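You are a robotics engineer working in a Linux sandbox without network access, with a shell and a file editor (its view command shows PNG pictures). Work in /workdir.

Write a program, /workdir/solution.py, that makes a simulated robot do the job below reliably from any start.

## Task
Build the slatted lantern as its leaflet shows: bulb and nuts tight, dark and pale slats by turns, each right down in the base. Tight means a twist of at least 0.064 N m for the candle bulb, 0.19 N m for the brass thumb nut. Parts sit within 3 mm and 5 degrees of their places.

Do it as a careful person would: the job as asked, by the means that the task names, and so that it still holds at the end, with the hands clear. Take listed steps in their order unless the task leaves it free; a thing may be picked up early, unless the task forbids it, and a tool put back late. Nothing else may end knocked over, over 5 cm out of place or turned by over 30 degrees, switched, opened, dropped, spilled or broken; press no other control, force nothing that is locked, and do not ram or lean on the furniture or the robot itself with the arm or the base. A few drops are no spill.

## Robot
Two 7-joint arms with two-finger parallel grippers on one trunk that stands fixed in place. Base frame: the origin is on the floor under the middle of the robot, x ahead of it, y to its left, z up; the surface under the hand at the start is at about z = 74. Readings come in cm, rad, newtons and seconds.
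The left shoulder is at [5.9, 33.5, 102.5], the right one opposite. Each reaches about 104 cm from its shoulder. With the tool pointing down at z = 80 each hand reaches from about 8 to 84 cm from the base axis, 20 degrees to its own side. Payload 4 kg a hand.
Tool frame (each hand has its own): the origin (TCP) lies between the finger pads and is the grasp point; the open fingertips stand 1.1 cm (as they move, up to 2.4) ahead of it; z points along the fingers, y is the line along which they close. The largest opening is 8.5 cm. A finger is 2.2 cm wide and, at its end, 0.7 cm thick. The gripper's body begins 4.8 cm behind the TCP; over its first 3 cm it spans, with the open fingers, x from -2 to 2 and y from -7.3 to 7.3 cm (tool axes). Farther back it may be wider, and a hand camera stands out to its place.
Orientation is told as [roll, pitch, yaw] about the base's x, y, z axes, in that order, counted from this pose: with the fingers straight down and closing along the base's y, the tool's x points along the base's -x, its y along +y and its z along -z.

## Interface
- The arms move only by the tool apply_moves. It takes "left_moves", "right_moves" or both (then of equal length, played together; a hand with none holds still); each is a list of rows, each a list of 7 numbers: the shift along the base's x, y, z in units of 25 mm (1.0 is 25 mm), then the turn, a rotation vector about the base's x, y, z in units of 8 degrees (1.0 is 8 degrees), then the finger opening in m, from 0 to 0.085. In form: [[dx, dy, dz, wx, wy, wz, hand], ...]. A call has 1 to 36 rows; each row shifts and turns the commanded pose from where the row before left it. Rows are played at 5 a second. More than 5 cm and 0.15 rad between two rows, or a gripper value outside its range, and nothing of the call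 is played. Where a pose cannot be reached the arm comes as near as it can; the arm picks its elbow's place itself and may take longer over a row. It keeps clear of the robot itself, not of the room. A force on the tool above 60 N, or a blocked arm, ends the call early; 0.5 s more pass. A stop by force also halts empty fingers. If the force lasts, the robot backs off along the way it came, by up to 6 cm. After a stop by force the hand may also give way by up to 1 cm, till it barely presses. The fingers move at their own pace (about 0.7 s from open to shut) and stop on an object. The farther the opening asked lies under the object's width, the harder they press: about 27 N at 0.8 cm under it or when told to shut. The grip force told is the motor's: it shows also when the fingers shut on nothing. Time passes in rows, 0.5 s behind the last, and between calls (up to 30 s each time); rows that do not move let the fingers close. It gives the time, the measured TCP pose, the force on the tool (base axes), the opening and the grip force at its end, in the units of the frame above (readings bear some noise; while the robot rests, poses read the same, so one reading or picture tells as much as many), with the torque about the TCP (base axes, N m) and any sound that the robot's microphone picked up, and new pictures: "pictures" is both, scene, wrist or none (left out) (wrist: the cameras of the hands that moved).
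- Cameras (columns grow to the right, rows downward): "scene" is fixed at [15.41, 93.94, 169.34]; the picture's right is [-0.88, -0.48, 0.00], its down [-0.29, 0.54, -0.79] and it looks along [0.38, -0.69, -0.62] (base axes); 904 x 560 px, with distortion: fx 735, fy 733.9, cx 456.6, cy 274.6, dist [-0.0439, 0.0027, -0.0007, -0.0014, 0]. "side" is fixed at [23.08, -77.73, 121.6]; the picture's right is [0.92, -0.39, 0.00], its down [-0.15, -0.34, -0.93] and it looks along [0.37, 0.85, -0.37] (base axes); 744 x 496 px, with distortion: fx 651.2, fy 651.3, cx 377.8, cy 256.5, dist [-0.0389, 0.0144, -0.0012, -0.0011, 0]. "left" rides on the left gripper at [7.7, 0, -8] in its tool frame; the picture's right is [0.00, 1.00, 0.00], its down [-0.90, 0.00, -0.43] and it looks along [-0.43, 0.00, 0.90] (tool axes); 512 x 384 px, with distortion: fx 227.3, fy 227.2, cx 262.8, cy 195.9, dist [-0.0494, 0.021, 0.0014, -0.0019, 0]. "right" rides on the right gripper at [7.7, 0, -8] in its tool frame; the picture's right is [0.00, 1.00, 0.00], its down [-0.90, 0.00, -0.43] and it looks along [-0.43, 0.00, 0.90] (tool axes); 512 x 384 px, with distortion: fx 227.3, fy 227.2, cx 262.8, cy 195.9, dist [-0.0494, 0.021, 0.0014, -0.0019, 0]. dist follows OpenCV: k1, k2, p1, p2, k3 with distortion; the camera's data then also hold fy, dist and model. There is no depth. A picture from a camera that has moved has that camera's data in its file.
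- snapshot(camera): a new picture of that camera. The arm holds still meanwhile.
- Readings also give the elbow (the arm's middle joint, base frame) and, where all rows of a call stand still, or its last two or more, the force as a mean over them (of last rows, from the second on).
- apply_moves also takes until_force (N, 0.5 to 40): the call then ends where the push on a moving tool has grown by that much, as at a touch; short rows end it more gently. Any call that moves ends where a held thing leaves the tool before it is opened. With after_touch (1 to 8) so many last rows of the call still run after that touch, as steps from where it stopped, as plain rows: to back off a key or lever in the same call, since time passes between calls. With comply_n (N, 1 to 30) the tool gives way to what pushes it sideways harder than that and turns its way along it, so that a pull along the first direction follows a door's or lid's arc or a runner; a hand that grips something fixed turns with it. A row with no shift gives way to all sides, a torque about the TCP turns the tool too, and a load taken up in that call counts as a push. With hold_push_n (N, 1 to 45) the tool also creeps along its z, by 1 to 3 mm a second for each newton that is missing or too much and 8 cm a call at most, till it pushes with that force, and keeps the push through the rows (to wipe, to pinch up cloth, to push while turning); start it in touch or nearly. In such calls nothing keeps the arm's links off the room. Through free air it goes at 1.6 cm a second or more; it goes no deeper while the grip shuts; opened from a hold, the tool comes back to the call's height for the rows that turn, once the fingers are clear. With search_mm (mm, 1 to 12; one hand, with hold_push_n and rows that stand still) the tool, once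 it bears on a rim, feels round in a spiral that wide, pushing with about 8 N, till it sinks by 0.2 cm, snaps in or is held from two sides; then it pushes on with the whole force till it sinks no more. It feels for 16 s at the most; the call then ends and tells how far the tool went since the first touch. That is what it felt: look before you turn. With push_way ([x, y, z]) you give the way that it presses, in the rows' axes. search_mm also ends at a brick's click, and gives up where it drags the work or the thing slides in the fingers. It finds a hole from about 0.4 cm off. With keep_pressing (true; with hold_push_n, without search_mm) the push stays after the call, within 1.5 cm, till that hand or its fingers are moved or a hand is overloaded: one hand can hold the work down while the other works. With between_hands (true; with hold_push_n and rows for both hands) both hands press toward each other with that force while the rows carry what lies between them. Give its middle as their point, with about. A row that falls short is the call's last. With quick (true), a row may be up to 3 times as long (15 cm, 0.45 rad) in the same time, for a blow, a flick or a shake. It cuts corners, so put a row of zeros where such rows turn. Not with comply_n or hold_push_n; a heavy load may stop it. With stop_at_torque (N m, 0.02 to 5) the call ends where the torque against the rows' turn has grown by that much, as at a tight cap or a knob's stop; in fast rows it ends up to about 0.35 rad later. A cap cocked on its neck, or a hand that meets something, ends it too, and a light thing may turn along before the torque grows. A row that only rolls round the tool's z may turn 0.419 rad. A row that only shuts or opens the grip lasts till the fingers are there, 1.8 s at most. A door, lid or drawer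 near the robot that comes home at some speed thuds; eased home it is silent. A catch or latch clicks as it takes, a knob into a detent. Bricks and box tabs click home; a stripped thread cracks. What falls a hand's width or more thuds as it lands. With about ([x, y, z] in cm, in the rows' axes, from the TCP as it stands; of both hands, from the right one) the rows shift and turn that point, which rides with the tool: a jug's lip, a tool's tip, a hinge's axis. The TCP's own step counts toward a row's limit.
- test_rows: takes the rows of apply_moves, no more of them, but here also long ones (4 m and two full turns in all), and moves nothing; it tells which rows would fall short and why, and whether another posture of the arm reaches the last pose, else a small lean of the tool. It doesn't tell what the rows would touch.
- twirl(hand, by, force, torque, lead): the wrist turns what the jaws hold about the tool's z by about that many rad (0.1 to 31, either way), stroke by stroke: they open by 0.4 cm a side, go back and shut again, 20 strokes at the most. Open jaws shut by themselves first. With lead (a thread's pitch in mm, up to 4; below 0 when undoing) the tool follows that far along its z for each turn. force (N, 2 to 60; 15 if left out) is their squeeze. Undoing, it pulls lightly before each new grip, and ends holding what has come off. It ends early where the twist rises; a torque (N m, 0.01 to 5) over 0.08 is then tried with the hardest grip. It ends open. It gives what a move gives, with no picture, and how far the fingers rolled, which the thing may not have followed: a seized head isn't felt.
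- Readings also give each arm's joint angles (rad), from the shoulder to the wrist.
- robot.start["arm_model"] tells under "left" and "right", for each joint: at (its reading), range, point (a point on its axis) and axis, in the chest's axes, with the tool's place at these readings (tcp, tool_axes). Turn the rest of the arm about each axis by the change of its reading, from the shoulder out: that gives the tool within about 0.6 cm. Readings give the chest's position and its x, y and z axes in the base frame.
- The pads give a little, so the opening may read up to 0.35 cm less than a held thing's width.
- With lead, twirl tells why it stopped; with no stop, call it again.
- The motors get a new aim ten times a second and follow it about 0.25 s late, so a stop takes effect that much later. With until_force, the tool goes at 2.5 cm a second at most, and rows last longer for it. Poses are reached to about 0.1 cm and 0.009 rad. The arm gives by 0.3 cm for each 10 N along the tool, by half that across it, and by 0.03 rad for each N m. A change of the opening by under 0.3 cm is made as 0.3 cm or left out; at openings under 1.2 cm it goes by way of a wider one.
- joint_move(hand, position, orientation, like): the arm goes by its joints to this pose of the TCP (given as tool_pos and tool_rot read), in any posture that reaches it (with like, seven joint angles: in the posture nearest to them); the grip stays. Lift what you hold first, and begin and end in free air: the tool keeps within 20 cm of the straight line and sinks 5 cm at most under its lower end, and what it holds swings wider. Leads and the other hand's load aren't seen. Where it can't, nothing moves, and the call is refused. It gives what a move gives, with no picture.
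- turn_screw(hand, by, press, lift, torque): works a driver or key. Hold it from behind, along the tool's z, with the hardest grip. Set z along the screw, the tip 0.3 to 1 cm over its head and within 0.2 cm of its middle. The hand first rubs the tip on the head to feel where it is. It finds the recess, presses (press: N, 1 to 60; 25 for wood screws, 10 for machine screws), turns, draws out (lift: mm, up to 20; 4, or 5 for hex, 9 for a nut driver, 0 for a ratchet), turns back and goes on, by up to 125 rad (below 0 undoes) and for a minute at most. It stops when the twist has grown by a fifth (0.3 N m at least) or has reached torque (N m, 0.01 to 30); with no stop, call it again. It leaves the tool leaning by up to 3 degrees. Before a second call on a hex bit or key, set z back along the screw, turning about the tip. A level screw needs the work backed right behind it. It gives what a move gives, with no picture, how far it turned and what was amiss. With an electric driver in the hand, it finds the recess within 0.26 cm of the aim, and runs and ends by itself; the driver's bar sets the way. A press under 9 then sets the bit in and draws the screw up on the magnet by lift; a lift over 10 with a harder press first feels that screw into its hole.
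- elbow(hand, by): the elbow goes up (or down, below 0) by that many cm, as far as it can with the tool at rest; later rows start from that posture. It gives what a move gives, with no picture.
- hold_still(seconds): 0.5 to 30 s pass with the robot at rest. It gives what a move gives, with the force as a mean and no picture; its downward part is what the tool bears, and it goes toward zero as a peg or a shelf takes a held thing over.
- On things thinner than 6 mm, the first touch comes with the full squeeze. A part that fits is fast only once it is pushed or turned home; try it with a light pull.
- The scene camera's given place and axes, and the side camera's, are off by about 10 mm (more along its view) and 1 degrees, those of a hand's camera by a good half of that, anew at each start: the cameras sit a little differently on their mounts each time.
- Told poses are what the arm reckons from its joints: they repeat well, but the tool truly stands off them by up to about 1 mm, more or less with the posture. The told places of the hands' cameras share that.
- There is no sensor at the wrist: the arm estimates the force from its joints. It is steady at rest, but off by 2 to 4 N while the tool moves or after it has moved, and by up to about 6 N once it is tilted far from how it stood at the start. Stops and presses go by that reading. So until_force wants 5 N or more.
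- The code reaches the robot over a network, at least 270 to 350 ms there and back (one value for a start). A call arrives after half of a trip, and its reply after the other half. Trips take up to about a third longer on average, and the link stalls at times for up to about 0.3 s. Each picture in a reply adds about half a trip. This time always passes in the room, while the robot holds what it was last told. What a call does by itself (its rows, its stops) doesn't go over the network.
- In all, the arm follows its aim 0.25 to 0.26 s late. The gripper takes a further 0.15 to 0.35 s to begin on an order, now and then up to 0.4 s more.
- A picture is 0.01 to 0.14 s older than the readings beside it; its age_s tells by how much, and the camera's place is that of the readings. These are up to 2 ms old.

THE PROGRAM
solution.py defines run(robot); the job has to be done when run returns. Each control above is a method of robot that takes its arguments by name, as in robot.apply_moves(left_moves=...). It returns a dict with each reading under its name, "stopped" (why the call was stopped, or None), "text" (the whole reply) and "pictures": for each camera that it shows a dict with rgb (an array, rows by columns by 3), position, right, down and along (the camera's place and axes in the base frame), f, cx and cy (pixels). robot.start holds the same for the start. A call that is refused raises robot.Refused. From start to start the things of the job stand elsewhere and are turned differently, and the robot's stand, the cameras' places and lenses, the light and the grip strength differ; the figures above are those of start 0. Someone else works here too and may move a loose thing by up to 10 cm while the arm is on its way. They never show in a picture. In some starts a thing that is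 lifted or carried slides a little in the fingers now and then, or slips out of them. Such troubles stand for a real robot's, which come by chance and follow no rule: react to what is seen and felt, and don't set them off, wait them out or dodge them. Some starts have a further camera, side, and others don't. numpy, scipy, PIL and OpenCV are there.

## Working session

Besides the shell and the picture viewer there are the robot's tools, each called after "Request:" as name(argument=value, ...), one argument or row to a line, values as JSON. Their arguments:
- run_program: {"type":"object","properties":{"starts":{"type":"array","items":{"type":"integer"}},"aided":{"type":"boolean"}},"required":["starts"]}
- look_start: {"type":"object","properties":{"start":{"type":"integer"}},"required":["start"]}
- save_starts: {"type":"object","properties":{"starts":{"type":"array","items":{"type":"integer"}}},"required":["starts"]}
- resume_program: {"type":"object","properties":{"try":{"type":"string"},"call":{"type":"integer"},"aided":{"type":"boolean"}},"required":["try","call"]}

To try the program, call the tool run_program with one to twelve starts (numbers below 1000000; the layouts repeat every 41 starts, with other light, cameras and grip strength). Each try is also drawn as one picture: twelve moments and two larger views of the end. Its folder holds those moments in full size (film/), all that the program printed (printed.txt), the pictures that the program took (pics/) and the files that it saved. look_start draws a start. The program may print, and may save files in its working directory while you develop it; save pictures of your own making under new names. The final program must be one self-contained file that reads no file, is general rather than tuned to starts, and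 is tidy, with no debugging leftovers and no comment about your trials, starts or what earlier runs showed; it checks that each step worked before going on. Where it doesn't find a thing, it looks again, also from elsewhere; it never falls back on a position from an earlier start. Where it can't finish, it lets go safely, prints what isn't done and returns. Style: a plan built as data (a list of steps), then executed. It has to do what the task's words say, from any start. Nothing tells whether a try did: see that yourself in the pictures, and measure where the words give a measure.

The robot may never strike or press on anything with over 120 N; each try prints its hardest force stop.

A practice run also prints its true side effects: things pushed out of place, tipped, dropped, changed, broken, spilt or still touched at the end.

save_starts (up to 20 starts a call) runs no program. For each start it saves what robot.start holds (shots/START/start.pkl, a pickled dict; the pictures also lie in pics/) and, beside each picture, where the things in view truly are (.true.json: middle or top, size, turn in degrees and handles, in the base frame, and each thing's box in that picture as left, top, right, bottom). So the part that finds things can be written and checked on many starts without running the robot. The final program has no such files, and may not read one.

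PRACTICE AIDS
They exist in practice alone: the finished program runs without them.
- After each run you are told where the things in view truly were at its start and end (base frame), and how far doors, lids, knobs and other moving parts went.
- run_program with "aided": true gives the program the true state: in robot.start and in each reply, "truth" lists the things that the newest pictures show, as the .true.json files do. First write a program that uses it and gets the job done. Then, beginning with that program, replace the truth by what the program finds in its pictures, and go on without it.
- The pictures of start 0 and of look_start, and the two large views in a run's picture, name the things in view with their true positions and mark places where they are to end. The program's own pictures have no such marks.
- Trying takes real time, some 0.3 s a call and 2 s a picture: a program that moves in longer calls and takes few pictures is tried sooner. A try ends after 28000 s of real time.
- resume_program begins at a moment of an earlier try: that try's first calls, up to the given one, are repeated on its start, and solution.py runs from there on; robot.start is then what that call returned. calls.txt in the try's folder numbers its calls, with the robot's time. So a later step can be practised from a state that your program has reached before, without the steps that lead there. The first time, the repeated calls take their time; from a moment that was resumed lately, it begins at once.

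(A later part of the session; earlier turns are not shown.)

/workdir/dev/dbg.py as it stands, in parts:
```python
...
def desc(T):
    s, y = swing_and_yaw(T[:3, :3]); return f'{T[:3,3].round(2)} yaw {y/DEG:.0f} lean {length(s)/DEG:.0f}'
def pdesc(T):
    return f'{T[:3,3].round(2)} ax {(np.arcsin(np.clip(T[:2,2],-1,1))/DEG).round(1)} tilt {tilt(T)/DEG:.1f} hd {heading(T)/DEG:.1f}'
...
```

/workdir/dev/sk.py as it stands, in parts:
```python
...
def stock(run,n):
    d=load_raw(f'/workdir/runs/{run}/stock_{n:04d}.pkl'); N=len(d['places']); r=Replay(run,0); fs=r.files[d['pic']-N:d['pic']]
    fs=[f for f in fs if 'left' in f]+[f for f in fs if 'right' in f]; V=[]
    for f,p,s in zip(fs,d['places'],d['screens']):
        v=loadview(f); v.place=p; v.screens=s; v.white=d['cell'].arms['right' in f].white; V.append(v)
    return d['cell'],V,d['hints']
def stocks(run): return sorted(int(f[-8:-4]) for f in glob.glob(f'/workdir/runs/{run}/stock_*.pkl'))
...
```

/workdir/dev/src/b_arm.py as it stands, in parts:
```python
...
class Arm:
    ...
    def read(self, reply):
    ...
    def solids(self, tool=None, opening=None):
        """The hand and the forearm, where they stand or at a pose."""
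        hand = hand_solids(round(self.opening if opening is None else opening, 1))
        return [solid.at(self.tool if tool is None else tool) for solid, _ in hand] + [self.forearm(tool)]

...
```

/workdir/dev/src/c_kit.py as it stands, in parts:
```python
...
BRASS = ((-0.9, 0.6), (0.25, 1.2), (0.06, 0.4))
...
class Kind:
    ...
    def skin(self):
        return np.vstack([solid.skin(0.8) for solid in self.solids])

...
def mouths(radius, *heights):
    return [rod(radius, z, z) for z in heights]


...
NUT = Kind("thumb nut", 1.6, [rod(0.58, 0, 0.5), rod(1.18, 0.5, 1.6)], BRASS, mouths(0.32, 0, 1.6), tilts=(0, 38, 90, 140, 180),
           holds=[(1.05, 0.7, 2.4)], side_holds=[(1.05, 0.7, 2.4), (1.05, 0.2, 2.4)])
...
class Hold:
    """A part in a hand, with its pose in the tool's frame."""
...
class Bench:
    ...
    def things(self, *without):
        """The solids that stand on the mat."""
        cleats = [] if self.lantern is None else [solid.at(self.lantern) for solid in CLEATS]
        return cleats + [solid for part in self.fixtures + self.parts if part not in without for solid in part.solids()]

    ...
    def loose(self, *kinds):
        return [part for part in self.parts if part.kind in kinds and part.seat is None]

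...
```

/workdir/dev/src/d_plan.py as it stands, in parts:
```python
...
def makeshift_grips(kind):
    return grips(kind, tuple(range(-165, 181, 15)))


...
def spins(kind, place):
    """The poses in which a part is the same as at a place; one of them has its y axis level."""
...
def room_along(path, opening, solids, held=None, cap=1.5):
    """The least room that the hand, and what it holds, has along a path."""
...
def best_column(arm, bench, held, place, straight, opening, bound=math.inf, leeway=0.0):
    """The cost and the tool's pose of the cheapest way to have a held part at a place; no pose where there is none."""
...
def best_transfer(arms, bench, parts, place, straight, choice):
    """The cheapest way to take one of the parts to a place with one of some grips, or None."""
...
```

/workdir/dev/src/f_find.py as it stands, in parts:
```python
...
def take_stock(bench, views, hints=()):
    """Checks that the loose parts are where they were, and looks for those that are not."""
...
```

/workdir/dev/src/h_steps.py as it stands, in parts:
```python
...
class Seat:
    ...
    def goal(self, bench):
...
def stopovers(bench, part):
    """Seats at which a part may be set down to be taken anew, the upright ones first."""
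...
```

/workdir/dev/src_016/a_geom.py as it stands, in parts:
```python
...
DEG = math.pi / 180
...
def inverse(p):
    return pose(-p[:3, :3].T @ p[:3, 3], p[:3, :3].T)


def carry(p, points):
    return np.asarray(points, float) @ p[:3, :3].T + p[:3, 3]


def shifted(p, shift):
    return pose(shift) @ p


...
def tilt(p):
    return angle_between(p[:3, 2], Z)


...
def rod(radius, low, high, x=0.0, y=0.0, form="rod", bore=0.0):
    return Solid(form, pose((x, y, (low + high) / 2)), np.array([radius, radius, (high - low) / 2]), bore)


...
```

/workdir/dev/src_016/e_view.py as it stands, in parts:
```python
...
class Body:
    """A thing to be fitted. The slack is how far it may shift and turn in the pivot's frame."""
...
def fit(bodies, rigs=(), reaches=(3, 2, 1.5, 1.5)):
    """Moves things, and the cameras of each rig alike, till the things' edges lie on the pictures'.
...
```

View /workdir/v/a.png

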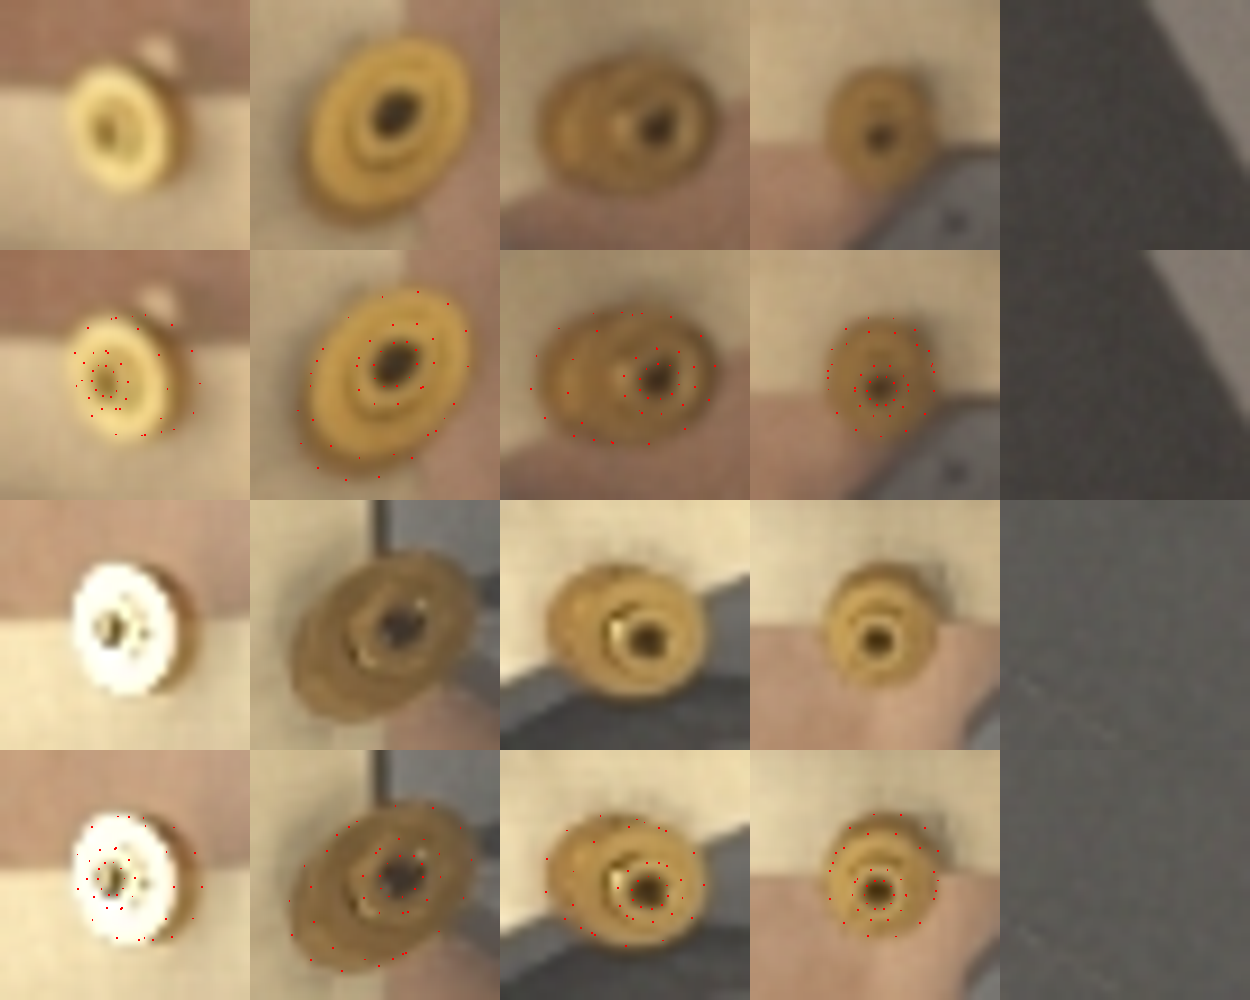

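```bash
cd /workdir/dev; export OMP_NUM_THREADS=1; cat > t41.py <<'E'
exec(open('sk.py').read())
for run in sys.argv[1:]:
    n=stocks(run)[-1]; c,V,h=stock(run,n); b=c.bench
    p=[p for p in b.loose(NUT) if p.place[0,3]<49][0]
    for dz in (0,0.1,0.2):
        p0=p.place; p.place=shifted(p0,dz*Z)
        for stop in stopovers(b,p):
            t=time.time(); tr=best_transfer(c.arms,b,[p],stop.goal(b),stop.gate,makeshift_grips(NUT))
            print(dz,pdesc(stop.goal(b)),tr and (tr.arm.side,desc(tr.pick),desc(inverse(tr.held.offset)),tr.cost),'%.1f'%(time.time()-t))
            if tr: break
        p.place=p0
for cost,g,w in makeshift_grips(NUT): print(cost,desc(g), g[:3,2])
E
python t41.py 020_start84 020_start97; grep -h "thumb nut" ../runs/0{15,16,20}*/log.txt | grep sight | head -30 | cut -c1-150
```

```text
0 [72.03 -9.07 75.15] ax [0. 0.] tilt 0.0 hd -0.0 None 0.1
0 [67.03 29.93 75.15] ax [0. 0.] tilt 0.0 hd -0.0 None 0.1
0 [72.03 -8.07 76.27] ax [  0. -90.] tilt 90.0 hd -0.0 None 0.4
0 [71.12 -8.65 76.27] ax [ 65.5 -24.5] tilt 90.0 hd 65.5 None 0.7
0 [71.27 -9.72 76.27] ax [49.1 40.9] tilt 90.0 hd 130.9 None 0.5
0 [ 72.31 -10.03  76.27] ax [-16.4  73.6] tilt 90.0 hd -163.6 None 0.5
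0 [73.02 -9.21 76.27] ax [-81.8   8.2] tilt 90.0 hd -98.2 None 0.2
0 [72.57 -8.22 76.27] ax [-32.7 -57.3] tilt 90.0 hd -32.7 None 0.2
0 [67.03 30.93 76.27] ax [  0. -90.] tilt 90.0 hd -0.0 None 0.3
0 [66.12 30.35 76.27] ax [ 65.5 -24.5] tilt 90.0 hd 65.5 None 0.4
0 [66.27 29.28 76.27] ax [49.1 40.9] tilt 90.0 hd 130.9 None 0.6
0 [67.31 28.97 76.27] ax [-16.4  73.6] tilt 90.0 hd -163.6 None 0.5
0 [68.02 29.79 76.27] ax [-81.8   8.2] tilt 90.0 hd -98.2 None 0.2
0 [67.57 30.78 76.27] ax [-32.7 -57.3] tilt 90.0 hd -32.7 None 0.2
0.1 [72.03 -9.07 75.15] ax [0. 0.] tilt 0.0 hd -0.0 None 0.1
0.1 [67.03 29.93 75.15] ax [0. 0.] tilt 0.0 hd -0.0 None 0.1
0.1 [72.03 -8.07 76.27] ax [  0. -90.] tilt 90.0 hd -0.0 None 0.4
0.1 [71.12 -8.65 76.27] ax [ 65.5 -24.5] tilt 90.0 hd 65.5 None 0.7
0.1 [71.27 -9.72 76.27] ax [49.1 40.9] tilt 90.0 hd 130.9 None 0.5
0.1 [ 72.31 -10.03  76.27] ax [-16.4  73.6] tilt 90.0 hd -163.6 None 0.4
0.1 [73.02 -9.21 76.27] ax [-81.8   8.2] tilt 90.0 hd -98.2 None 0.2
0.1 [72.57 -8.22 76.27] ax [-32.7 -57.3] tilt 90.0 hd -32.7 None 0.2
0.1 [67.03 30.93 76.27] ax [  0. -90.] tilt 90.0 hd -0.0 None 0.4
0.1 [66.12 30.35 76.27] ax [ 65.5 -24.5] tilt 90.0 hd 65.5 None 0.4
0.1 [66.27 29.28 76.27] ax [49.1 40.9] tilt 90.0 hd 130.9 None 0.6
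0.1 [67.31 28.97 76.27] ax [-16.4  73.6] tilt 90.0 hd -163.6 None 0.5
0.1 [68.02 29.79 76.27] ax [-81.8   8.2] tilt 90.0 hd -98.2 None 0.2
0.1 [67.57 30.78 76.27] ax [-32.7 -57.3] tilt 90.0 hd -32.7 None 0.2
0.2 [72.03 -9.07 75.15] ax [0. 0.] tilt 0.0 hd -0.0 None 0.1
0.2 [67.03 29.93 75.15] ax [0. 0.] tilt 0.0 hd -0.0 None 0.1
0.2 [72.03 -8.07 76.27] ax [  0. -90.] tilt 90.0 hd -0.0 None 0.5
0.2 [71.12 -8.65 76.27] ax [ 65.5 -24.5] tilt 90.0 hd 65.5 None 0.7
0.2 [71.27 -9.72 76.27] ax [49.1 40.9] tilt 90.0 hd 130.9 None 0.5
0.2 [ 72.31 -10.03  76.27] ax [-16.4  73.6] tilt 90.0 hd -163.6 None 0.5
0.2 [73.02 -9.21 76.27] ax [-81.8   8.2] tilt 90.0 hd -98.2 None 0.2
0.2 [72.57 -8.22 76.27] ax [-32.7 -57.3] tilt 90.0 hd -32.7 None 0.2
0.2 [67.03 30.93 76.27] ax [  0. -90.] tilt 90.0 hd -0.0 None 0.3
0.2 [66.12 30.35 76.27] ax [ 65.5 -24.5] tilt 90.0 hd 65.5 None 0.4
0.2 [66.27 29.28 76.27] ax [49.1 40.9] tilt 90.0 hd 130.9 None 0.6
0.2 [67.31 28.97 76.27] ax [-16.4  73.6] tilt 90.0 hd -163.6 None 0.4
0.2 [68.02 29.79 76.27] ax [-81.8   8.2] tilt 90.0 hd -98.2 None 0.2
0.2 [67.57 30.78 76.27] ax [-32.7 -57.3] tilt 90.0 hd -32.7 None 0.2
0 [ 71.95 -13.98  75.17] ax [0. 0.] tilt 0.0 hd 0.0 None 0.1
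0 [66.95 25.02 75.17] ax [0. 0.] tilt 0.0 hd 0.0 None 0.1
0 [ 71.95 -12.98  76.29] ax [ -0. -90.] tilt 90.0 hd 0.0 None 0.4
0 [ 71.04 -13.57  76.29] ax [ 65.5 -24.5] tilt 90.0 hd 65.5 None 0.7
0 [ 71.2  -14.64  76.29] ax [49.1 40.9] tilt 90.0 hd 130.9 None 0.5
0 [ 72.23 -14.94  76.29] ax [-16.4  73.6] tilt 90.0 hd -163.6 None 0.4
0 [ 72.94 -14.13  76.29] ax [-81.8   8.2] tilt 90.0 hd -98.2 None 0.2
0 [ 72.49 -13.14  76.29] ax [-32.7 -57.3] tilt 90.0 hd -32.7 None 0.3
0 [66.95 26.02 76.29] ax [ -0. -90.] tilt 90.0 hd 0.0 None 0.3
0 [66.04 25.43 76.29] ax [ 65.5 -24.5] tilt 90.0 hd 65.5 None 0.4
0 [66.2  24.36 76.29] ax [49.1 40.9] tilt 90.0 hd 130.9 None 0.6
0 [67.23 24.06 76.29] ax [-16.4  73.6] tilt 90.0 hd -163.6 None 0.5
0 [67.94 24.87 76.29] ax [-81.8   8.2] tilt 90.0 hd -98.2 None 0.2
0 [67.49 25.86 76.29] ax [-32.7 -57.3] tilt 90.0 hd -32.7 None 0.2
0.1 [ 71.95 -13.98  75.17] ax [0. 0.] tilt 0.0 hd 0.0 None 0.1
0.1 [66.95 25.02 75.17] ax [0. 0.] tilt 0.0 hd 0.0 None 0.1
0.1 [ 71.95 -12.98  76.29] ax [ -0. -90.] tilt 90.0 hd 0.0 None 0.4
0.1 [ 71.04 -13.57  76.29] ax [ 65.5 -24.5] tilt 90.0 hd 65.5 None 0.7
0.1 [ 71.2  -14.64  76.29] ax [49.1 40.9] tilt 90.0 hd 130.9 None 0.4
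0.1 [ 72.23 -14.94  76.29] ax [-16.4  73.6] tilt 90.0 hd -163.6 None 0.5
0.1 [ 72.94 -14.13  76.29] ax [-81.8   8.2] tilt 90.0 hd -98.2 None 0.2
0.1 [ 72.49 -13.14  76.29] ax [-32.7 -57.3] tilt 90.0 hd -32.7 None 0.3
0.1 [66.95 26.02 76.29] ax [ -0. -90.] tilt 90.0 hd 0.0 None 0.3
0.1 [66.04 25.43 76.29] ax [ 65.5 -24.5] tilt 90.0 hd 65.5 None 0.4
0.1 [66.2  24.36 76.29] ax [49.1 40.9] tilt 90.0 hd 130.9 None 0.6
0.1 [67.23 24.06 76.29] ax [-16.4  73.6] tilt 90.0 hd -163.6 None 0.5
0.1 [67.94 24.87 76.29] ax [-81.8   8.2] tilt 90.0 hd -98.2 None 0.2
0.1 [67.49 25.86 76.29] ax [-32.7 -57.3] tilt 90.0 hd -32.7 None 0.2
0.2 [ 71.95 -13.98  75.17] ax [0. 0.] tilt 0.0 hd 0.0 None 0.1
0.2 [66.95 25.02 75.17] ax [0. 0.] tilt 0.0 hd 0.0 None 0.1
0.2 [ 71.95 -12.98  76.29] ax [ -0. -90.] tilt 90.0 hd 0.0 None 0.5
0.2 [ 71.04 -13.57  76.29] ax [ 65.5 -24.5] tilt 90.0 hd 65.5 None 0.7
0.2 [ 71.2  -14.64  76.29] ax [49.1 40.9] tilt 90.0 hd 130.9 None 0.5
0.2 [ 72.23 -14.94  76.29] ax [-16.4  73.6] tilt 90.0 hd -163.6 None 0.5
0.2 [ 72.94 -14.13  76.29] ax [-81.8   8.2] tilt 90.0 hd -98.2 None 0.2
0.2 [ 72.49 -13.14  76.29] ax [-32.7 -57.3] tilt 90.0 hd -32.7 None 0.3
0.2 [66.95 26.02 76.29] ax [ -0. -90.] tilt 90.0 hd 0.0 None 0.3
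0.2 [66.04 25.43 76.29] ax [ 65.5 -24.5] tilt 90.0 hd 65.5 None 0.4
0.2 [66.2  24.36 76.29] ax [49.1 40.9] tilt 90.0 hd 130.9 None 0.6
0.2 [67.23 24.06 76.29] ax [-16.4  73.6] tilt 90.0 hd -163.6 None 0.5
0.2 [67.94 24.87 76.29] ax [-81.8   8.2] tilt 90.0 hd -98.2 None 0.2
0.2 [67.49 25.86 76.29] ax [-32.7 -57.3] tilt 90.0 hd -32.7 None 0.2
0.0 [ 0.4  0.  -0.6] yaw 0 lean 165 [-0.26  0.    0.97]
0.3 [ 0.4  0.  -1.1] yaw 0 lean 165 [-0.26  0.    0.97]
0.0 [ 0.8  0.  -0.4] yaw 0 lean 150 [-0.5   0.    0.87]
0.3 [ 0.8  0.  -1.2] yaw 0 lean 150 [-0.5   0.    0.87]
0.0 [ 1.2  0.  -0.1] yaw 0 lean 135 [-0.71  0.    0.71]
0.3 [ 1.4  0.  -1. ] yaw 0 lean 135 [-0.71  0.    0.71]
0.0 [1.5 0.  0.2] yaw 0 lean 120 [-0.87  0.    0.5 ]
0.3 [1.6 0.  0.2] yaw 0 lean 120 [-0.87  0.    0.5 ]
0.0 [1.6 0.  0.6] yaw 0 lean 105 [-0.97  0.    0.26]
0.0 [1.7 0.  1.1] yaw 0 lean 90 [-1.  0. -0.]
0.0 [1.6 0.  1.5] yaw 0 lean 75 [-0.97  0.   -0.26]
0.0 [1.5 0.  1.9] yaw 0 lean 60 [-0.87  0.   -0.5 ]
0.3 [1.6 0.  1.9] yaw 0 lean 60 [-0.87  0.   -0.5 ]
0.0 [1.2 0.  2.2] yaw 0 lean 45 [-0.71  0.   -0.71]
0.3 [1.4 0.  2.6] yaw 0 lean 45 [-0.71  0.   -0.71]
0.0 [0.8 0.  2.5] yaw 0 lean 30 [-0.5   0.   -0.87]
0.3 [0.8 0.  2.8] yaw 0 lean 30 [-0.5   0.   -0.87]
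0.0 [0.4 0.  2.7] yaw 0 lean 15 [-0.26  0.   -0.97]
0.3 [0.4 0.  2.7] yaw 0 lean 15 [-0.26  0.   -0.97]
0.0 [0.  0.  2.7] yaw 0 lean 0 [ 0.  0. -1.]
0.0 [-0.4  0.   2.7] yaw 0 lean 15 [ 0.26  0.   -0.97]
0.3 [-0.4  0.   2.7] yaw 0 lean 15 [ 0.26  0.   -0.97]
0.0 [-0.8  0.   2.5] yaw 0 lean 30 [ 0.5   0.   -0.87]
0.3 [-0.8  0.   2.8] yaw 0 lean 30 [ 0.5   0.   -0.87]
0.0 [-1.2  0.   2.2] yaw 0 lean 45 [ 0.71  0.   -0.71]
0.3 [-1.4  0.   2.6] yaw 0 lean 45 [ 0.71  0.   -0.71]
0.0 [-1.5  0.   1.9] yaw 0 lean 60 [ 0.87  0.   -0.5 ]
0.3 [-1.6  0.   1.9] yaw 0 lean 60 [ 0.87  0.   -0.5 ]
0.0 [-1.6  0.   1.5] yaw 0 lean 75 [ 0.97  0.   -0.26]
0.0 [-1.7  0.   1.1] yaw 0 lean 90 [ 1.  0. -0.]
0.0 [-1.6  0.   0.6] yaw 0 lean 105 [0.97 0.   0.26]
0.0 [-1.5  0.   0.2] yaw 0 lean 120 [0.87 0.   0.5 ]
0.3 [-1.6  0.   0.2] yaw 0 lean 120 [0.87 0.   0.5 ]
0.0 [-1.2  0.  -0.1] yaw 0 lean 135 [0.71 0.   0.71]
0.3 [-1.4  0.  -1. ] yaw 0 lean 135 [0.71 0.   0.71]
0.0 [-0.8  0.  -0.4] yaw 0 lean 150 [0.5  0.   0.87]
0.3 [-0.8  0.  -1.2] yaw 0 lean 150 [0.5  0.   0.87]
0.0 [-0.4  0.  -0.6] yaw 0 lean 165 [0.26 0.   0.97]
0.3 [-0.4  0.  -1.1] yaw 0 lean 165 [0.26 0.   0.97]
0.0 [-0.   0.  -0.6] yaw 143 lean 180 [0. 0. 1.]
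0.3 [-0.   0.  -0.9] yaw 143 lean 180 [0. 0. 1.]
0.1 [ 0.6  0.  -1.1] yaw 0 lean 165 [-0.26  0.    0.97]
0.4 [ 0.6  0.  -1.1] yaw 0 lean 165 [-0.26  0.    0.97]
0.1 [ 1.1  0.  -0.8] yaw 0 lean 150 [-0.5   0.    0.87]
0.4 [ 1.1  0.  -1.2] yaw 0 lean 150 [-0.5   0.    0.87]
0.1 [ 1.5  0.  -0.5] yaw 0 lean 135 [-0.71  0.    0.71]
0.4 [ 1.5  0.  -1. ] yaw 0 lean 135 [-0.71  0.    0.71]
0.1 [ 1.9  0.  -0. ] yaw 0 lean 120 [-0.87  0.    0.5 ]
0.1 [2.1 0.  0.5] yaw 0 lean 105 [-0.97  0.    0.26]
0.1 [2.2 0.  1.1] yaw 0 lean 90 [-1.  0. -0.]
0.1 [2.1 0.  1.6] yaw 0 lean 75 [-0.97  0.   -0.26]
0.1 [1.9 0.  2.1] yaw 0 lean 60 [-0.87  0.   -0.5 ]
0.1 [1.5 0.  2.6] yaw 0 lean 45 [-0.71  0.   -0.71]
0.4 [1.5 0.  2.6] yaw 0 lean 45 [-0.71  0.   -0.71]
0.1 [1.1 0.  2.9] yaw 0 lean 30 [-0.5   0.   -0.87]
0.1 [0.6 0.  3.2] yaw 0 lean 15 [-0.26  0.   -0.97]
0.1 [0.  0.  3.2] yaw 0 lean 0 [ 0.  0. -1.]
0.1 [-0.6  0.   3.2] yaw 0 lean 15 [ 0.26  0.   -0.97]
0.1 [-1.1  0.   2.9] yaw 0 lean 30 [ 0.5   0.   -0.87]
0.1 [-1.5  0.   2.6] yaw 0 lean 45 [ 0.71  0.   -0.71]
0.4 [-1.5  0.   2.6] yaw 0 lean 45 [ 0.71  0.   -0.71]
0.1 [-1.9  0.   2.1] yaw 0 lean 60 [ 0.87  0.   -0.5 ]
0.1 [-2.1  0.   1.6] yaw 0 lean 75 [ 0.97  0.   -0.26]
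0.1 [-2.2  0.   1.1] yaw 0 lean 90 [ 1.  0. -0.]
0.1 [-2.1  0.   0.5] yaw 0 lean 105 [0.97 0.   0.26]
0.1 [-1.9  0.  -0. ] yaw 0 lean 120 [0.87 0.   0.5 ]
0.1 [-1.5  0.  -0.5] yaw 0 lean 135 [0.71 0.   0.71]
0.4 [-1.5  0.  -1. ] yaw 0 lean 135 [0.71 0.   0.71]
0.1 [-1.1  0.  -0.8] yaw 0 lean 150 [0.5  0.   0.87]
0.4 [-1.1  0.  -1.2] yaw 0 lean 150 [0.5  0.   0.87]
0.1 [-0.6  0.  -1.1] yaw 0 lean 165 [0.26 0.   0.97]
0.4 [-0.6  0.  -1.1] yaw 0 lean 165 [0.26 0.   0.97]
0.1 [-0.   0.  -1.1] yaw 143 lean 180 [0. 0. 1.]
    sight 236 l thumb nut: [52.9  -5.69 75.24] ax [ 0. -0.] tilt 0.0 hd 0.0 moved [ 0.01 -0.05 -0.  ] 0.0deg merit 0.73 agr 0.73 seen 1.00 cpu 0.1
    sight 238 l thumb nut: [52.92 -5.71 75.23] ax [ 0.1 -0. ] tilt 0.1 hd 0.0 moved [ 0.02 -0.03 -0.  ] 0.1deg merit 0.73 agr 0.73 seen 1.00 cpu 0.1
    sight 244 l thumb nut: [72.94 11.82 95.02] ax [-0.  -0.1] tilt 0.2 hd 15.1 moved [ 0.18  0.02 -0.16] 0.1deg merit 0.18 agr 0.63 seen 1.00 cpu 0.1
    sight 248 lr thumb nut: [72.94 11.84 92.82] ax [0.4 0.2] tilt 0.4 hd 15.2 moved [-0.03  0.05  0.06] 0.1deg merit 0.45 agr 0.65 seen 1.26 cpu 0.4 |
    sight 228 l thumb nut: [52.48 -4.17 75.19] ax [-0. -0.] tilt 0.0 hd -0.0 moved [ 0.   -0.04 -0.  ] 0.0deg merit 0.78 agr 0.78 seen 1.00 cpu 0.1
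    sight 230 l thumb nut: [52.52 -4.18 75.19] ax [ 0.1 -0.1] tilt 0.1 hd -0.0 moved [ 0.04 -0.01 -0.  ] 0.1deg merit 0.75 agr 0.75 seen 1.00 cpu 0.1
    sight 236 l thumb nut: [72.94 17.02 95.01] ax [0.4 0.4] tilt 0.6 hd 29.9 moved [ 0.22  0.24 -0.25] 0.5deg merit 0.70 agr 0.70 seen 1.00 cpu 0.1
    sight 238 l thumb nut: [72.79 16.9  95.2 ] ax [-0.2 -0.1] tilt 0.2 hd 29.7 moved [ 0.04 -0.07  0.11] 0.6deg merit 0.70 agr 0.70 seen 1.00 cpu 0.1
    sight 241 lr thumb nut: [72.8  16.94 92.9 ] ax [-0.8  0. ] tilt 0.8 hd 30.3 moved [-0.01  0.07 -0.06] 0.2deg merit 0.71 agr 0.71 seen 1.00 cpu 0.4
    sight 244 lr thumb nut: [72.85 16.86 92.27] ax [-7.8 -4.4] tilt 8.9 hd 30.3 moved [0.01 0.03 0.11] 8.2deg merit 0.73 agr 0.73 seen 1.00 cpu 0.4 | 
    sight 250 lr thumb nut: [72.72 16.84 92.31] ax [0.2 0.1] tilt 0.2 hd 30.1 moved [-0.01 -0.04  0.03] 0.5deg merit 0.69 agr 0.69 seen 1.10 cpu 0.4 |
    sight 233 l thumb nut: [52.91 -5.66 75.25] ax [-0. -0.] tilt 0.0 hd -0.0 moved [ 0.   -0.02  0.  ] 0.0deg merit 0.72 agr 0.72 seen 1.00 cpu 0.1
    sight 235 l thumb nut: [52.88 -5.66 75.25] ax [ 0. -0.] tilt 0.0 hd -0.0 moved [-0.04 -0.   -0.  ] 0.1deg merit 0.77 agr 0.77 seen 1.00 cpu 0.1
    sight 241 l thumb nut: [72.86 11.7  94.89] ax [-1.3 -0.4] tilt 1.3 hd 15.0 moved [ 0.06 -0.01 -0.28] 1.4deg merit 0.37 agr 0.67 seen 1.00 cpu 0.1
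    sight 245 lr thumb nut: [72.71 11.6  92.7 ] ax [-0.2  0. ] tilt 0.2 hd 14.9 moved [-0.09 -0.06 -0.06] 1.1deg merit 0.16 agr 0.64 seen 1.32 cpu 0.3
    sight 249 lr thumb nut: [72.83 11.69 92.4 ] ax [-0.4 -0.1] tilt 0.4 hd 14.9 moved [ 0.03 -0.02  0.02] 0.3deg merit 0.15 agr 0.65 seen 1.29 cpu 0.3
    sight 253 lr thumb nut: [72.8  11.67 92.44] ax [-0.3 -0.2] tilt 0.3 hd 14.9 moved [-0.06  0.04 -0.01] 0.5deg merit 0.23 agr 0.63 seen 1.35 cpu 0.4
    sight 257 lr thumb nut: [72.85 11.75 92.16] ax [ 0.3 -0.2] tilt 0.4 hd 16.1 moved [-0.03  0.13  0.13] 1.1deg merit 0.33 agr 0.63 seen 1.32 cpu 0.4
    sight 261 lr thumb nut: [72.81 11.72 92.15] ax [0.4 0.2] tilt 0.5 hd 16.1 moved [0.01 0.   0.04] 0.5deg merit 0.64 agr 0.71 seen 1.69 cpu 0.3 | to
    sight 405 lr thumb nut: [72.85 11.62 91.58] ax [-0.2  0.4] tilt 0.4 hd 16.1 moved [ 0.05 -0.11 -0.07] 0.4deg merit 0.76 agr 0.76 seen 2.00 cpu 0.3
    sight 407 l thumb nut: [52.   22.13 75.25] ax [ 0. -0.] tilt 0.0 hd -0.0 moved [-0.01 -0.02  0.  ] 0.0deg merit 0.76 agr 0.76 seen 1.00 cpu 0.1
    sight 409 l thumb nut: [52.01 22.1  75.25] ax [0.1 0. ] tilt 0.1 hd -0.0 moved [ 0.01 -0.03 -0.  ] 0.1deg merit 0.71 agr 0.71 seen 1.00 cpu 0.1
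    sight 442 l thumb nut: [58.13 21.58 75.25] ax [ 0. -0.] tilt 0.0 hd -0.0 moved [0. 0. 0.] 0.0deg merit 0.81 agr 0.81 seen 1.00 cpu 0.1
    sight 444 l thumb nut: [58.14 21.58 75.25] ax [0.1 0. ] tilt 0.1 hd -0.0 moved [0.01 0.   0.  ] 0.1deg merit 0.72 agr 0.72 seen 1.00 cpu 0.1
    sight 475 l thumb nut: [58.17 21.7  75.25] ax [0. 0.] tilt 0.0 hd -0.0 moved [ 0.   -0.01  0.  ] 0.0deg merit 0.79 agr 0.79 seen 1.00 cpu 0.1
    sight 477 l thumb nut: [58.14 21.7  75.25] ax [0.1 0. ] tilt 0.1 hd -0.0 moved [-0.03  0.   -0.  ] 0.1deg merit 0.71 agr 0.71 seen 1.00 cpu 0.1
    sight 508 l thumb nut: [58.13 21.52 75.25] ax [ 0. -0.] tilt 0.0 hd -0.0 moved [-0.03 -0.02 -0.  ] 0.0deg merit 0.77 agr 0.77 seen 1.00 cpu 0.1
    sight 510 l thumb nut: [58.16 21.51 75.25] ax [0.1 0. ] tilt 0.1 hd -0.0 moved [ 0.02 -0.01  0.  ] 0.1deg merit 0.73 agr 0.73 seen 1.00 cpu 0.1
    sight 516 l thumb nut: [72.82  0.11 95.28] ax [-0.3 -0.1] tilt 0.3 hd -0.1 moved [ 0.02 -0.07 -0.02] 0.5deg merit 0.45 agr 0.71 seen 1.00 cpu 0.1
    sight 521 lr thumb nut: [72.77  0.16 92.85] ax [-0.7 -0.4] tilt 0.8 hd 0.0 moved [0.01 0.14 0.01] 0.5deg merit 0.58 agr 0.71 seen 1.18 cpu 0.4 | t
```

```bash
cd /workdir/dev; export OMP_NUM_THREADS=1; cat > t41.py <<'E'
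exec(open('sk.py').read())
for run in sys.argv[1:]:
    n=stocks(run)[-1]; c,V,h=stock(run,n); b=c.bench
    p=[p for p in b.loose(NUT) if p.place[0,3]<49][0]
    p.place=shifted(p.place,0.2*Z); S=stopovers(b,p)[2:]
    for cost,g,w in makeshift_grips(NUT):
        if g[2,2]<0.3: continue
        H=Hold(p,inverse(g),w)
        picks=[best_column(a,b,H,p.place,0.8,4.2) for a in c.arms]
        puts=min(best_column(a,b,H,s.goal(b),s.gate,3.3)[0] for a in c.arms for s in S)
        tools=[q@g for q in spins(NUT,p.place)]
        print(desc(g),g[0,2].round(2),'pick',[round(x[0],1) for x in picks],'put',round(puts,1),'room',max(round(room_along([t],4.2,b.solids(p)),2) for t in tools), 'putroom',max(round(room_along([q@g],3.3,b.solids(p)),2) for q in spins(NUT,S[0].goal(b))))
E
python t41.py 020_start84
```

```text
[ 0.4  0.  -0.6] yaw 0 lean 165 -0.26 pick [inf, inf] put inf room -0.15 putroom -1.71
[ 0.4  0.  -1.1] yaw 0 lean 165 -0.26 pick [0.1, np.float64(1.0)] put inf room 0.3 putroom -1.71
[ 0.8  0.  -0.4] yaw 0 lean 150 -0.5 pick [inf, inf] put inf room -0.29 putroom -1.47
[ 0.8  0.  -1.2] yaw 0 lean 150 -0.5 pick [0.1, np.float64(1.0)] put inf room 0.28 putroom -1.47
[ 1.2  0.  -0.1] yaw 0 lean 135 -0.71 pick [inf, inf] put inf room -0.57 putroom -0.74
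[ 1.4  0.  -1. ] yaw 0 lean 135 -0.71 pick [0.2, np.float64(1.0)] put inf room 0.25 putroom -0.83
[1.5 0.  0.2] yaw 0 lean 120 -0.87 pick [inf, inf] put inf room -0.69 putroom -0.53
[1.6 0.  0.2] yaw 0 lean 120 -0.87 pick [inf, inf] put 1.8 room -0.69 putroom -0.54
[-1.5  0.   0.2] yaw 0 lean 120 0.87 pick [inf, inf] put inf room -0.69 putroom -0.53
[-1.6  0.   0.2] yaw 0 lean 120 0.87 pick [inf, inf] put 2.1 room -0.69 putroom -0.54
[-1.2  0.  -0.1] yaw 0 lean 135 0.71 pick [inf, inf] put inf room -0.57 putroom -1.64
[-1.4  0.  -1. ] yaw 0 lean 135 0.71 pick [np.float64(0.5), np.float64(1.4)] put inf room 0.25 putroom -1.55
[-0.8  0.  -0.4] yaw 0 lean 150 0.5 pick [inf, inf] put inf room -0.29 putroom -1.75
[-0.8  0.  -1.2] yaw 0 lean 150 0.5 pick [0.1, np.float64(1.3)] put inf room 0.28 putroom -1.75
[-0.4  0.  -0.6] yaw 0 lean 165 0.26 pick [inf, inf] put inf room -0.15 putroom -3.98
[-0.4  0.  -1.1] yaw 0 lean 165 0.26 pick [0.0, np.float64(1.3)] put inf room 0.3 putroom -3.98
[-0.   0.  -0.6] yaw 143 lean 180 0.0 pick [inf, inf] put inf room -0.05 putroom -3.68
[-0.   0.  -0.9] yaw 143 lean 180 0.0 pick [0.0, np.float64(1.1)] put inf room 0.25 putroom -3.68
[ 0.6  0.  -1.1] yaw 0 lean 165 -0.26 pick [0.1, np.float64(1.0)] put inf room 0.23 putroom -1.6
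[ 0.6  0.  -1.1] yaw 0 lean 165 -0.26 pick [0.1, np.float64(1.0)] put inf room 0.3 putroom -1.6
[ 1.1  0.  -0.8] yaw 0 lean 150 -0.5 pick [inf, inf] put inf room -0.04 putroom -1.57
[ 1.1  0.  -1.2] yaw 0 lean 150 -0.5 pick [0.1, np.float64(1.0)] put inf room 0.29 putroom -1.57
[ 1.5  0.  -0.5] yaw 0 lean 135 -0.71 pick [inf, inf] put inf room -0.22 putroom -0.79
[ 1.5  0.  -1. ] yaw 0 lean 135 -0.71 pick [0.2, np.float64(1.0)] put inf room 0.26 putroom -0.79
[ 1.9  0.  -0. ] yaw 0 lean 120 -0.87 pick [inf, inf] put 1.4 room -0.44 putroom -0.43
[-1.9  0.  -0. ] yaw 0 lean 120 0.87 pick [inf, inf] put 1.7 room -0.44 putroom -0.43
[-1.5  0.  -0.5] yaw 0 lean 135 0.71 pick [inf, inf] put inf room -0.22 putroom -1.47
[-1.5  0.  -1. ] yaw 0 lean 135 0.71 pick [np.float64(0.6), np.float64(1.3)] put inf room 0.26 putroom -1.47
[-1.1  0.  -0.8] yaw 0 lean 150 0.5 pick [inf, inf] put inf room -0.04 putroom -1.68
[-1.1  0.  -1.2] yaw 0 lean 150 0.5 pick [np.float64(0.1), np.float64(1.3)] put inf room 0.29 putroom -1.68
[-0.6  0.  -1.1] yaw 0 lean 165 0.26 pick [0.0, np.float64(1.3)] put inf room 0.23 putroom -3.92
[-0.6  0.  -1.1] yaw 0 lean 165 0.26 pick [0.0, np.float64(1.3)] put inf room 0.3 putroom -3.92
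[-0.   0.  -1.1] yaw 143 lean 180 0.0 pick [0.0, np.float64(1.1)] put inf room 0.45 putroom -3.68
```

```bash
cd /workdir/dev; export OMP_NUM_THREADS=1; cat > t42.py <<'E'
exec(open('sk.py').read())
def K(hub,lo,hi,r=1.18,rh=0.58): return Kind('n',hi,[rod(rh,0,lo),rod(r,lo,hi)],BRASS,mouths(0.32,0,hi))
for run in sys.argv[1:]:
    n=stocks(run)[0]; c,V,h=stock(run,n); b=c.bench; take_stock(b,V)
    for p in b.loose(NUT):
        out=[]
        for k in (NUT,K(0,0.5,1.4),K(0,0.6,1.6),K(0,0.4,1.4),K(0,0.7,1.6),K(0,0.3,1.4)):
            body=Body(k,p.place,V,b.things(p),(.3,.3,.3,.05,.05,.05)); fit([body]); 
            out.append('%.2f/%.2f'%(carry(body.place,k.skin())[:,2].min()-b.floor,body.agreement))
        print(run,p.place[:2,3],round(tilt(p.place)/DEG),*out)
E
python t42.py 020_start84 020_start97 020_start88 020_start121
```

```text
020_start84 [ 83.06 -13.3 ] 0 -0.07/0.81 0.05/0.80 -0.11/0.81 0.07/0.81 -0.14/0.81 0.11/0.81
020_start84 [53.68 28.05] 0 -0.03/0.76 0.16/0.75 -0.03/0.76 0.16/0.76 -0.03/0.75 0.17/0.76
020_start84 [57.61 -6.72] 0 -0.03/0.70 0.14/0.70 -0.04/0.71 0.14/0.72 -0.04/0.70 0.17/0.72
020_start84 [47.68 17.22] 179 -1.18/0.66 -1.05/0.64 -1.17/0.63 -1.07/0.66 -1.16/0.61 -1.11/0.67
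020_start97 [ 71.86 -17.29] 0 -0.05/0.79 0.09/0.79 -0.07/0.79 0.10/0.80 -0.10/0.78 0.14/0.80
020_start97 [51.05 28.12] 0 -0.04/0.75 0.11/0.73 -0.06/0.74 0.13/0.75 -0.08/0.72 0.15/0.75
020_start97 [50.42 -6.79] 36 -1.22/0.68 -1.15/0.63 -1.23/0.66 -1.13/0.66 -1.25/0.62 -1.17/0.67
020_start97 [47.21 19.4 ] 179 -1.16/0.65 -1.05/0.65 -1.16/0.64 -1.07/0.66 -1.15/0.61 -1.09/0.66
020_start88 [57.19 13.78] 0 0.00/0.79 0.17/0.77 -0.02/0.79 0.18/0.79 -0.03/0.78 0.19/0.79
020_start88 [ 71.49 -21.84] 0 -0.05/0.79 0.12/0.78 -0.06/0.79 0.14/0.78 -0.08/0.78 0.14/0.79
020_start88 [55.1  -5.63] 0 -0.02/0.76 0.13/0.76 -0.04/0.76 0.15/0.76 -0.06/0.76 0.18/0.76
020_start88 [50.26 17.47] 92 -0.90/0.56 -0.96/0.60 -0.92/0.55 -0.95/0.61 -0.87/0.54 -0.92/0.61
020_start121 [54.07  1.93] 0 -0.07/0.79 0.08/0.77 -0.09/0.79 0.11/0.79 -0.11/0.77 0.13/0.79
020_start121 [52.08 16.71] 0 -0.07/0.78 0.08/0.76 -0.10/0.78 0.09/0.79 -0.11/0.75 0.12/0.79
020_start121 [ 49.38 -17.08] 0 -1.28/0.73 -1.14/0.72 -1.31/0.73 -1.12/0.73 -1.31/0.71 -1.09/0.74
020_start121 [ 69.84 -31.45] 0 -0.02/0.73 0.13/0.74 -0.04/0.72 0.15/0.74 -0.04/0.73 0.15/0.73
```

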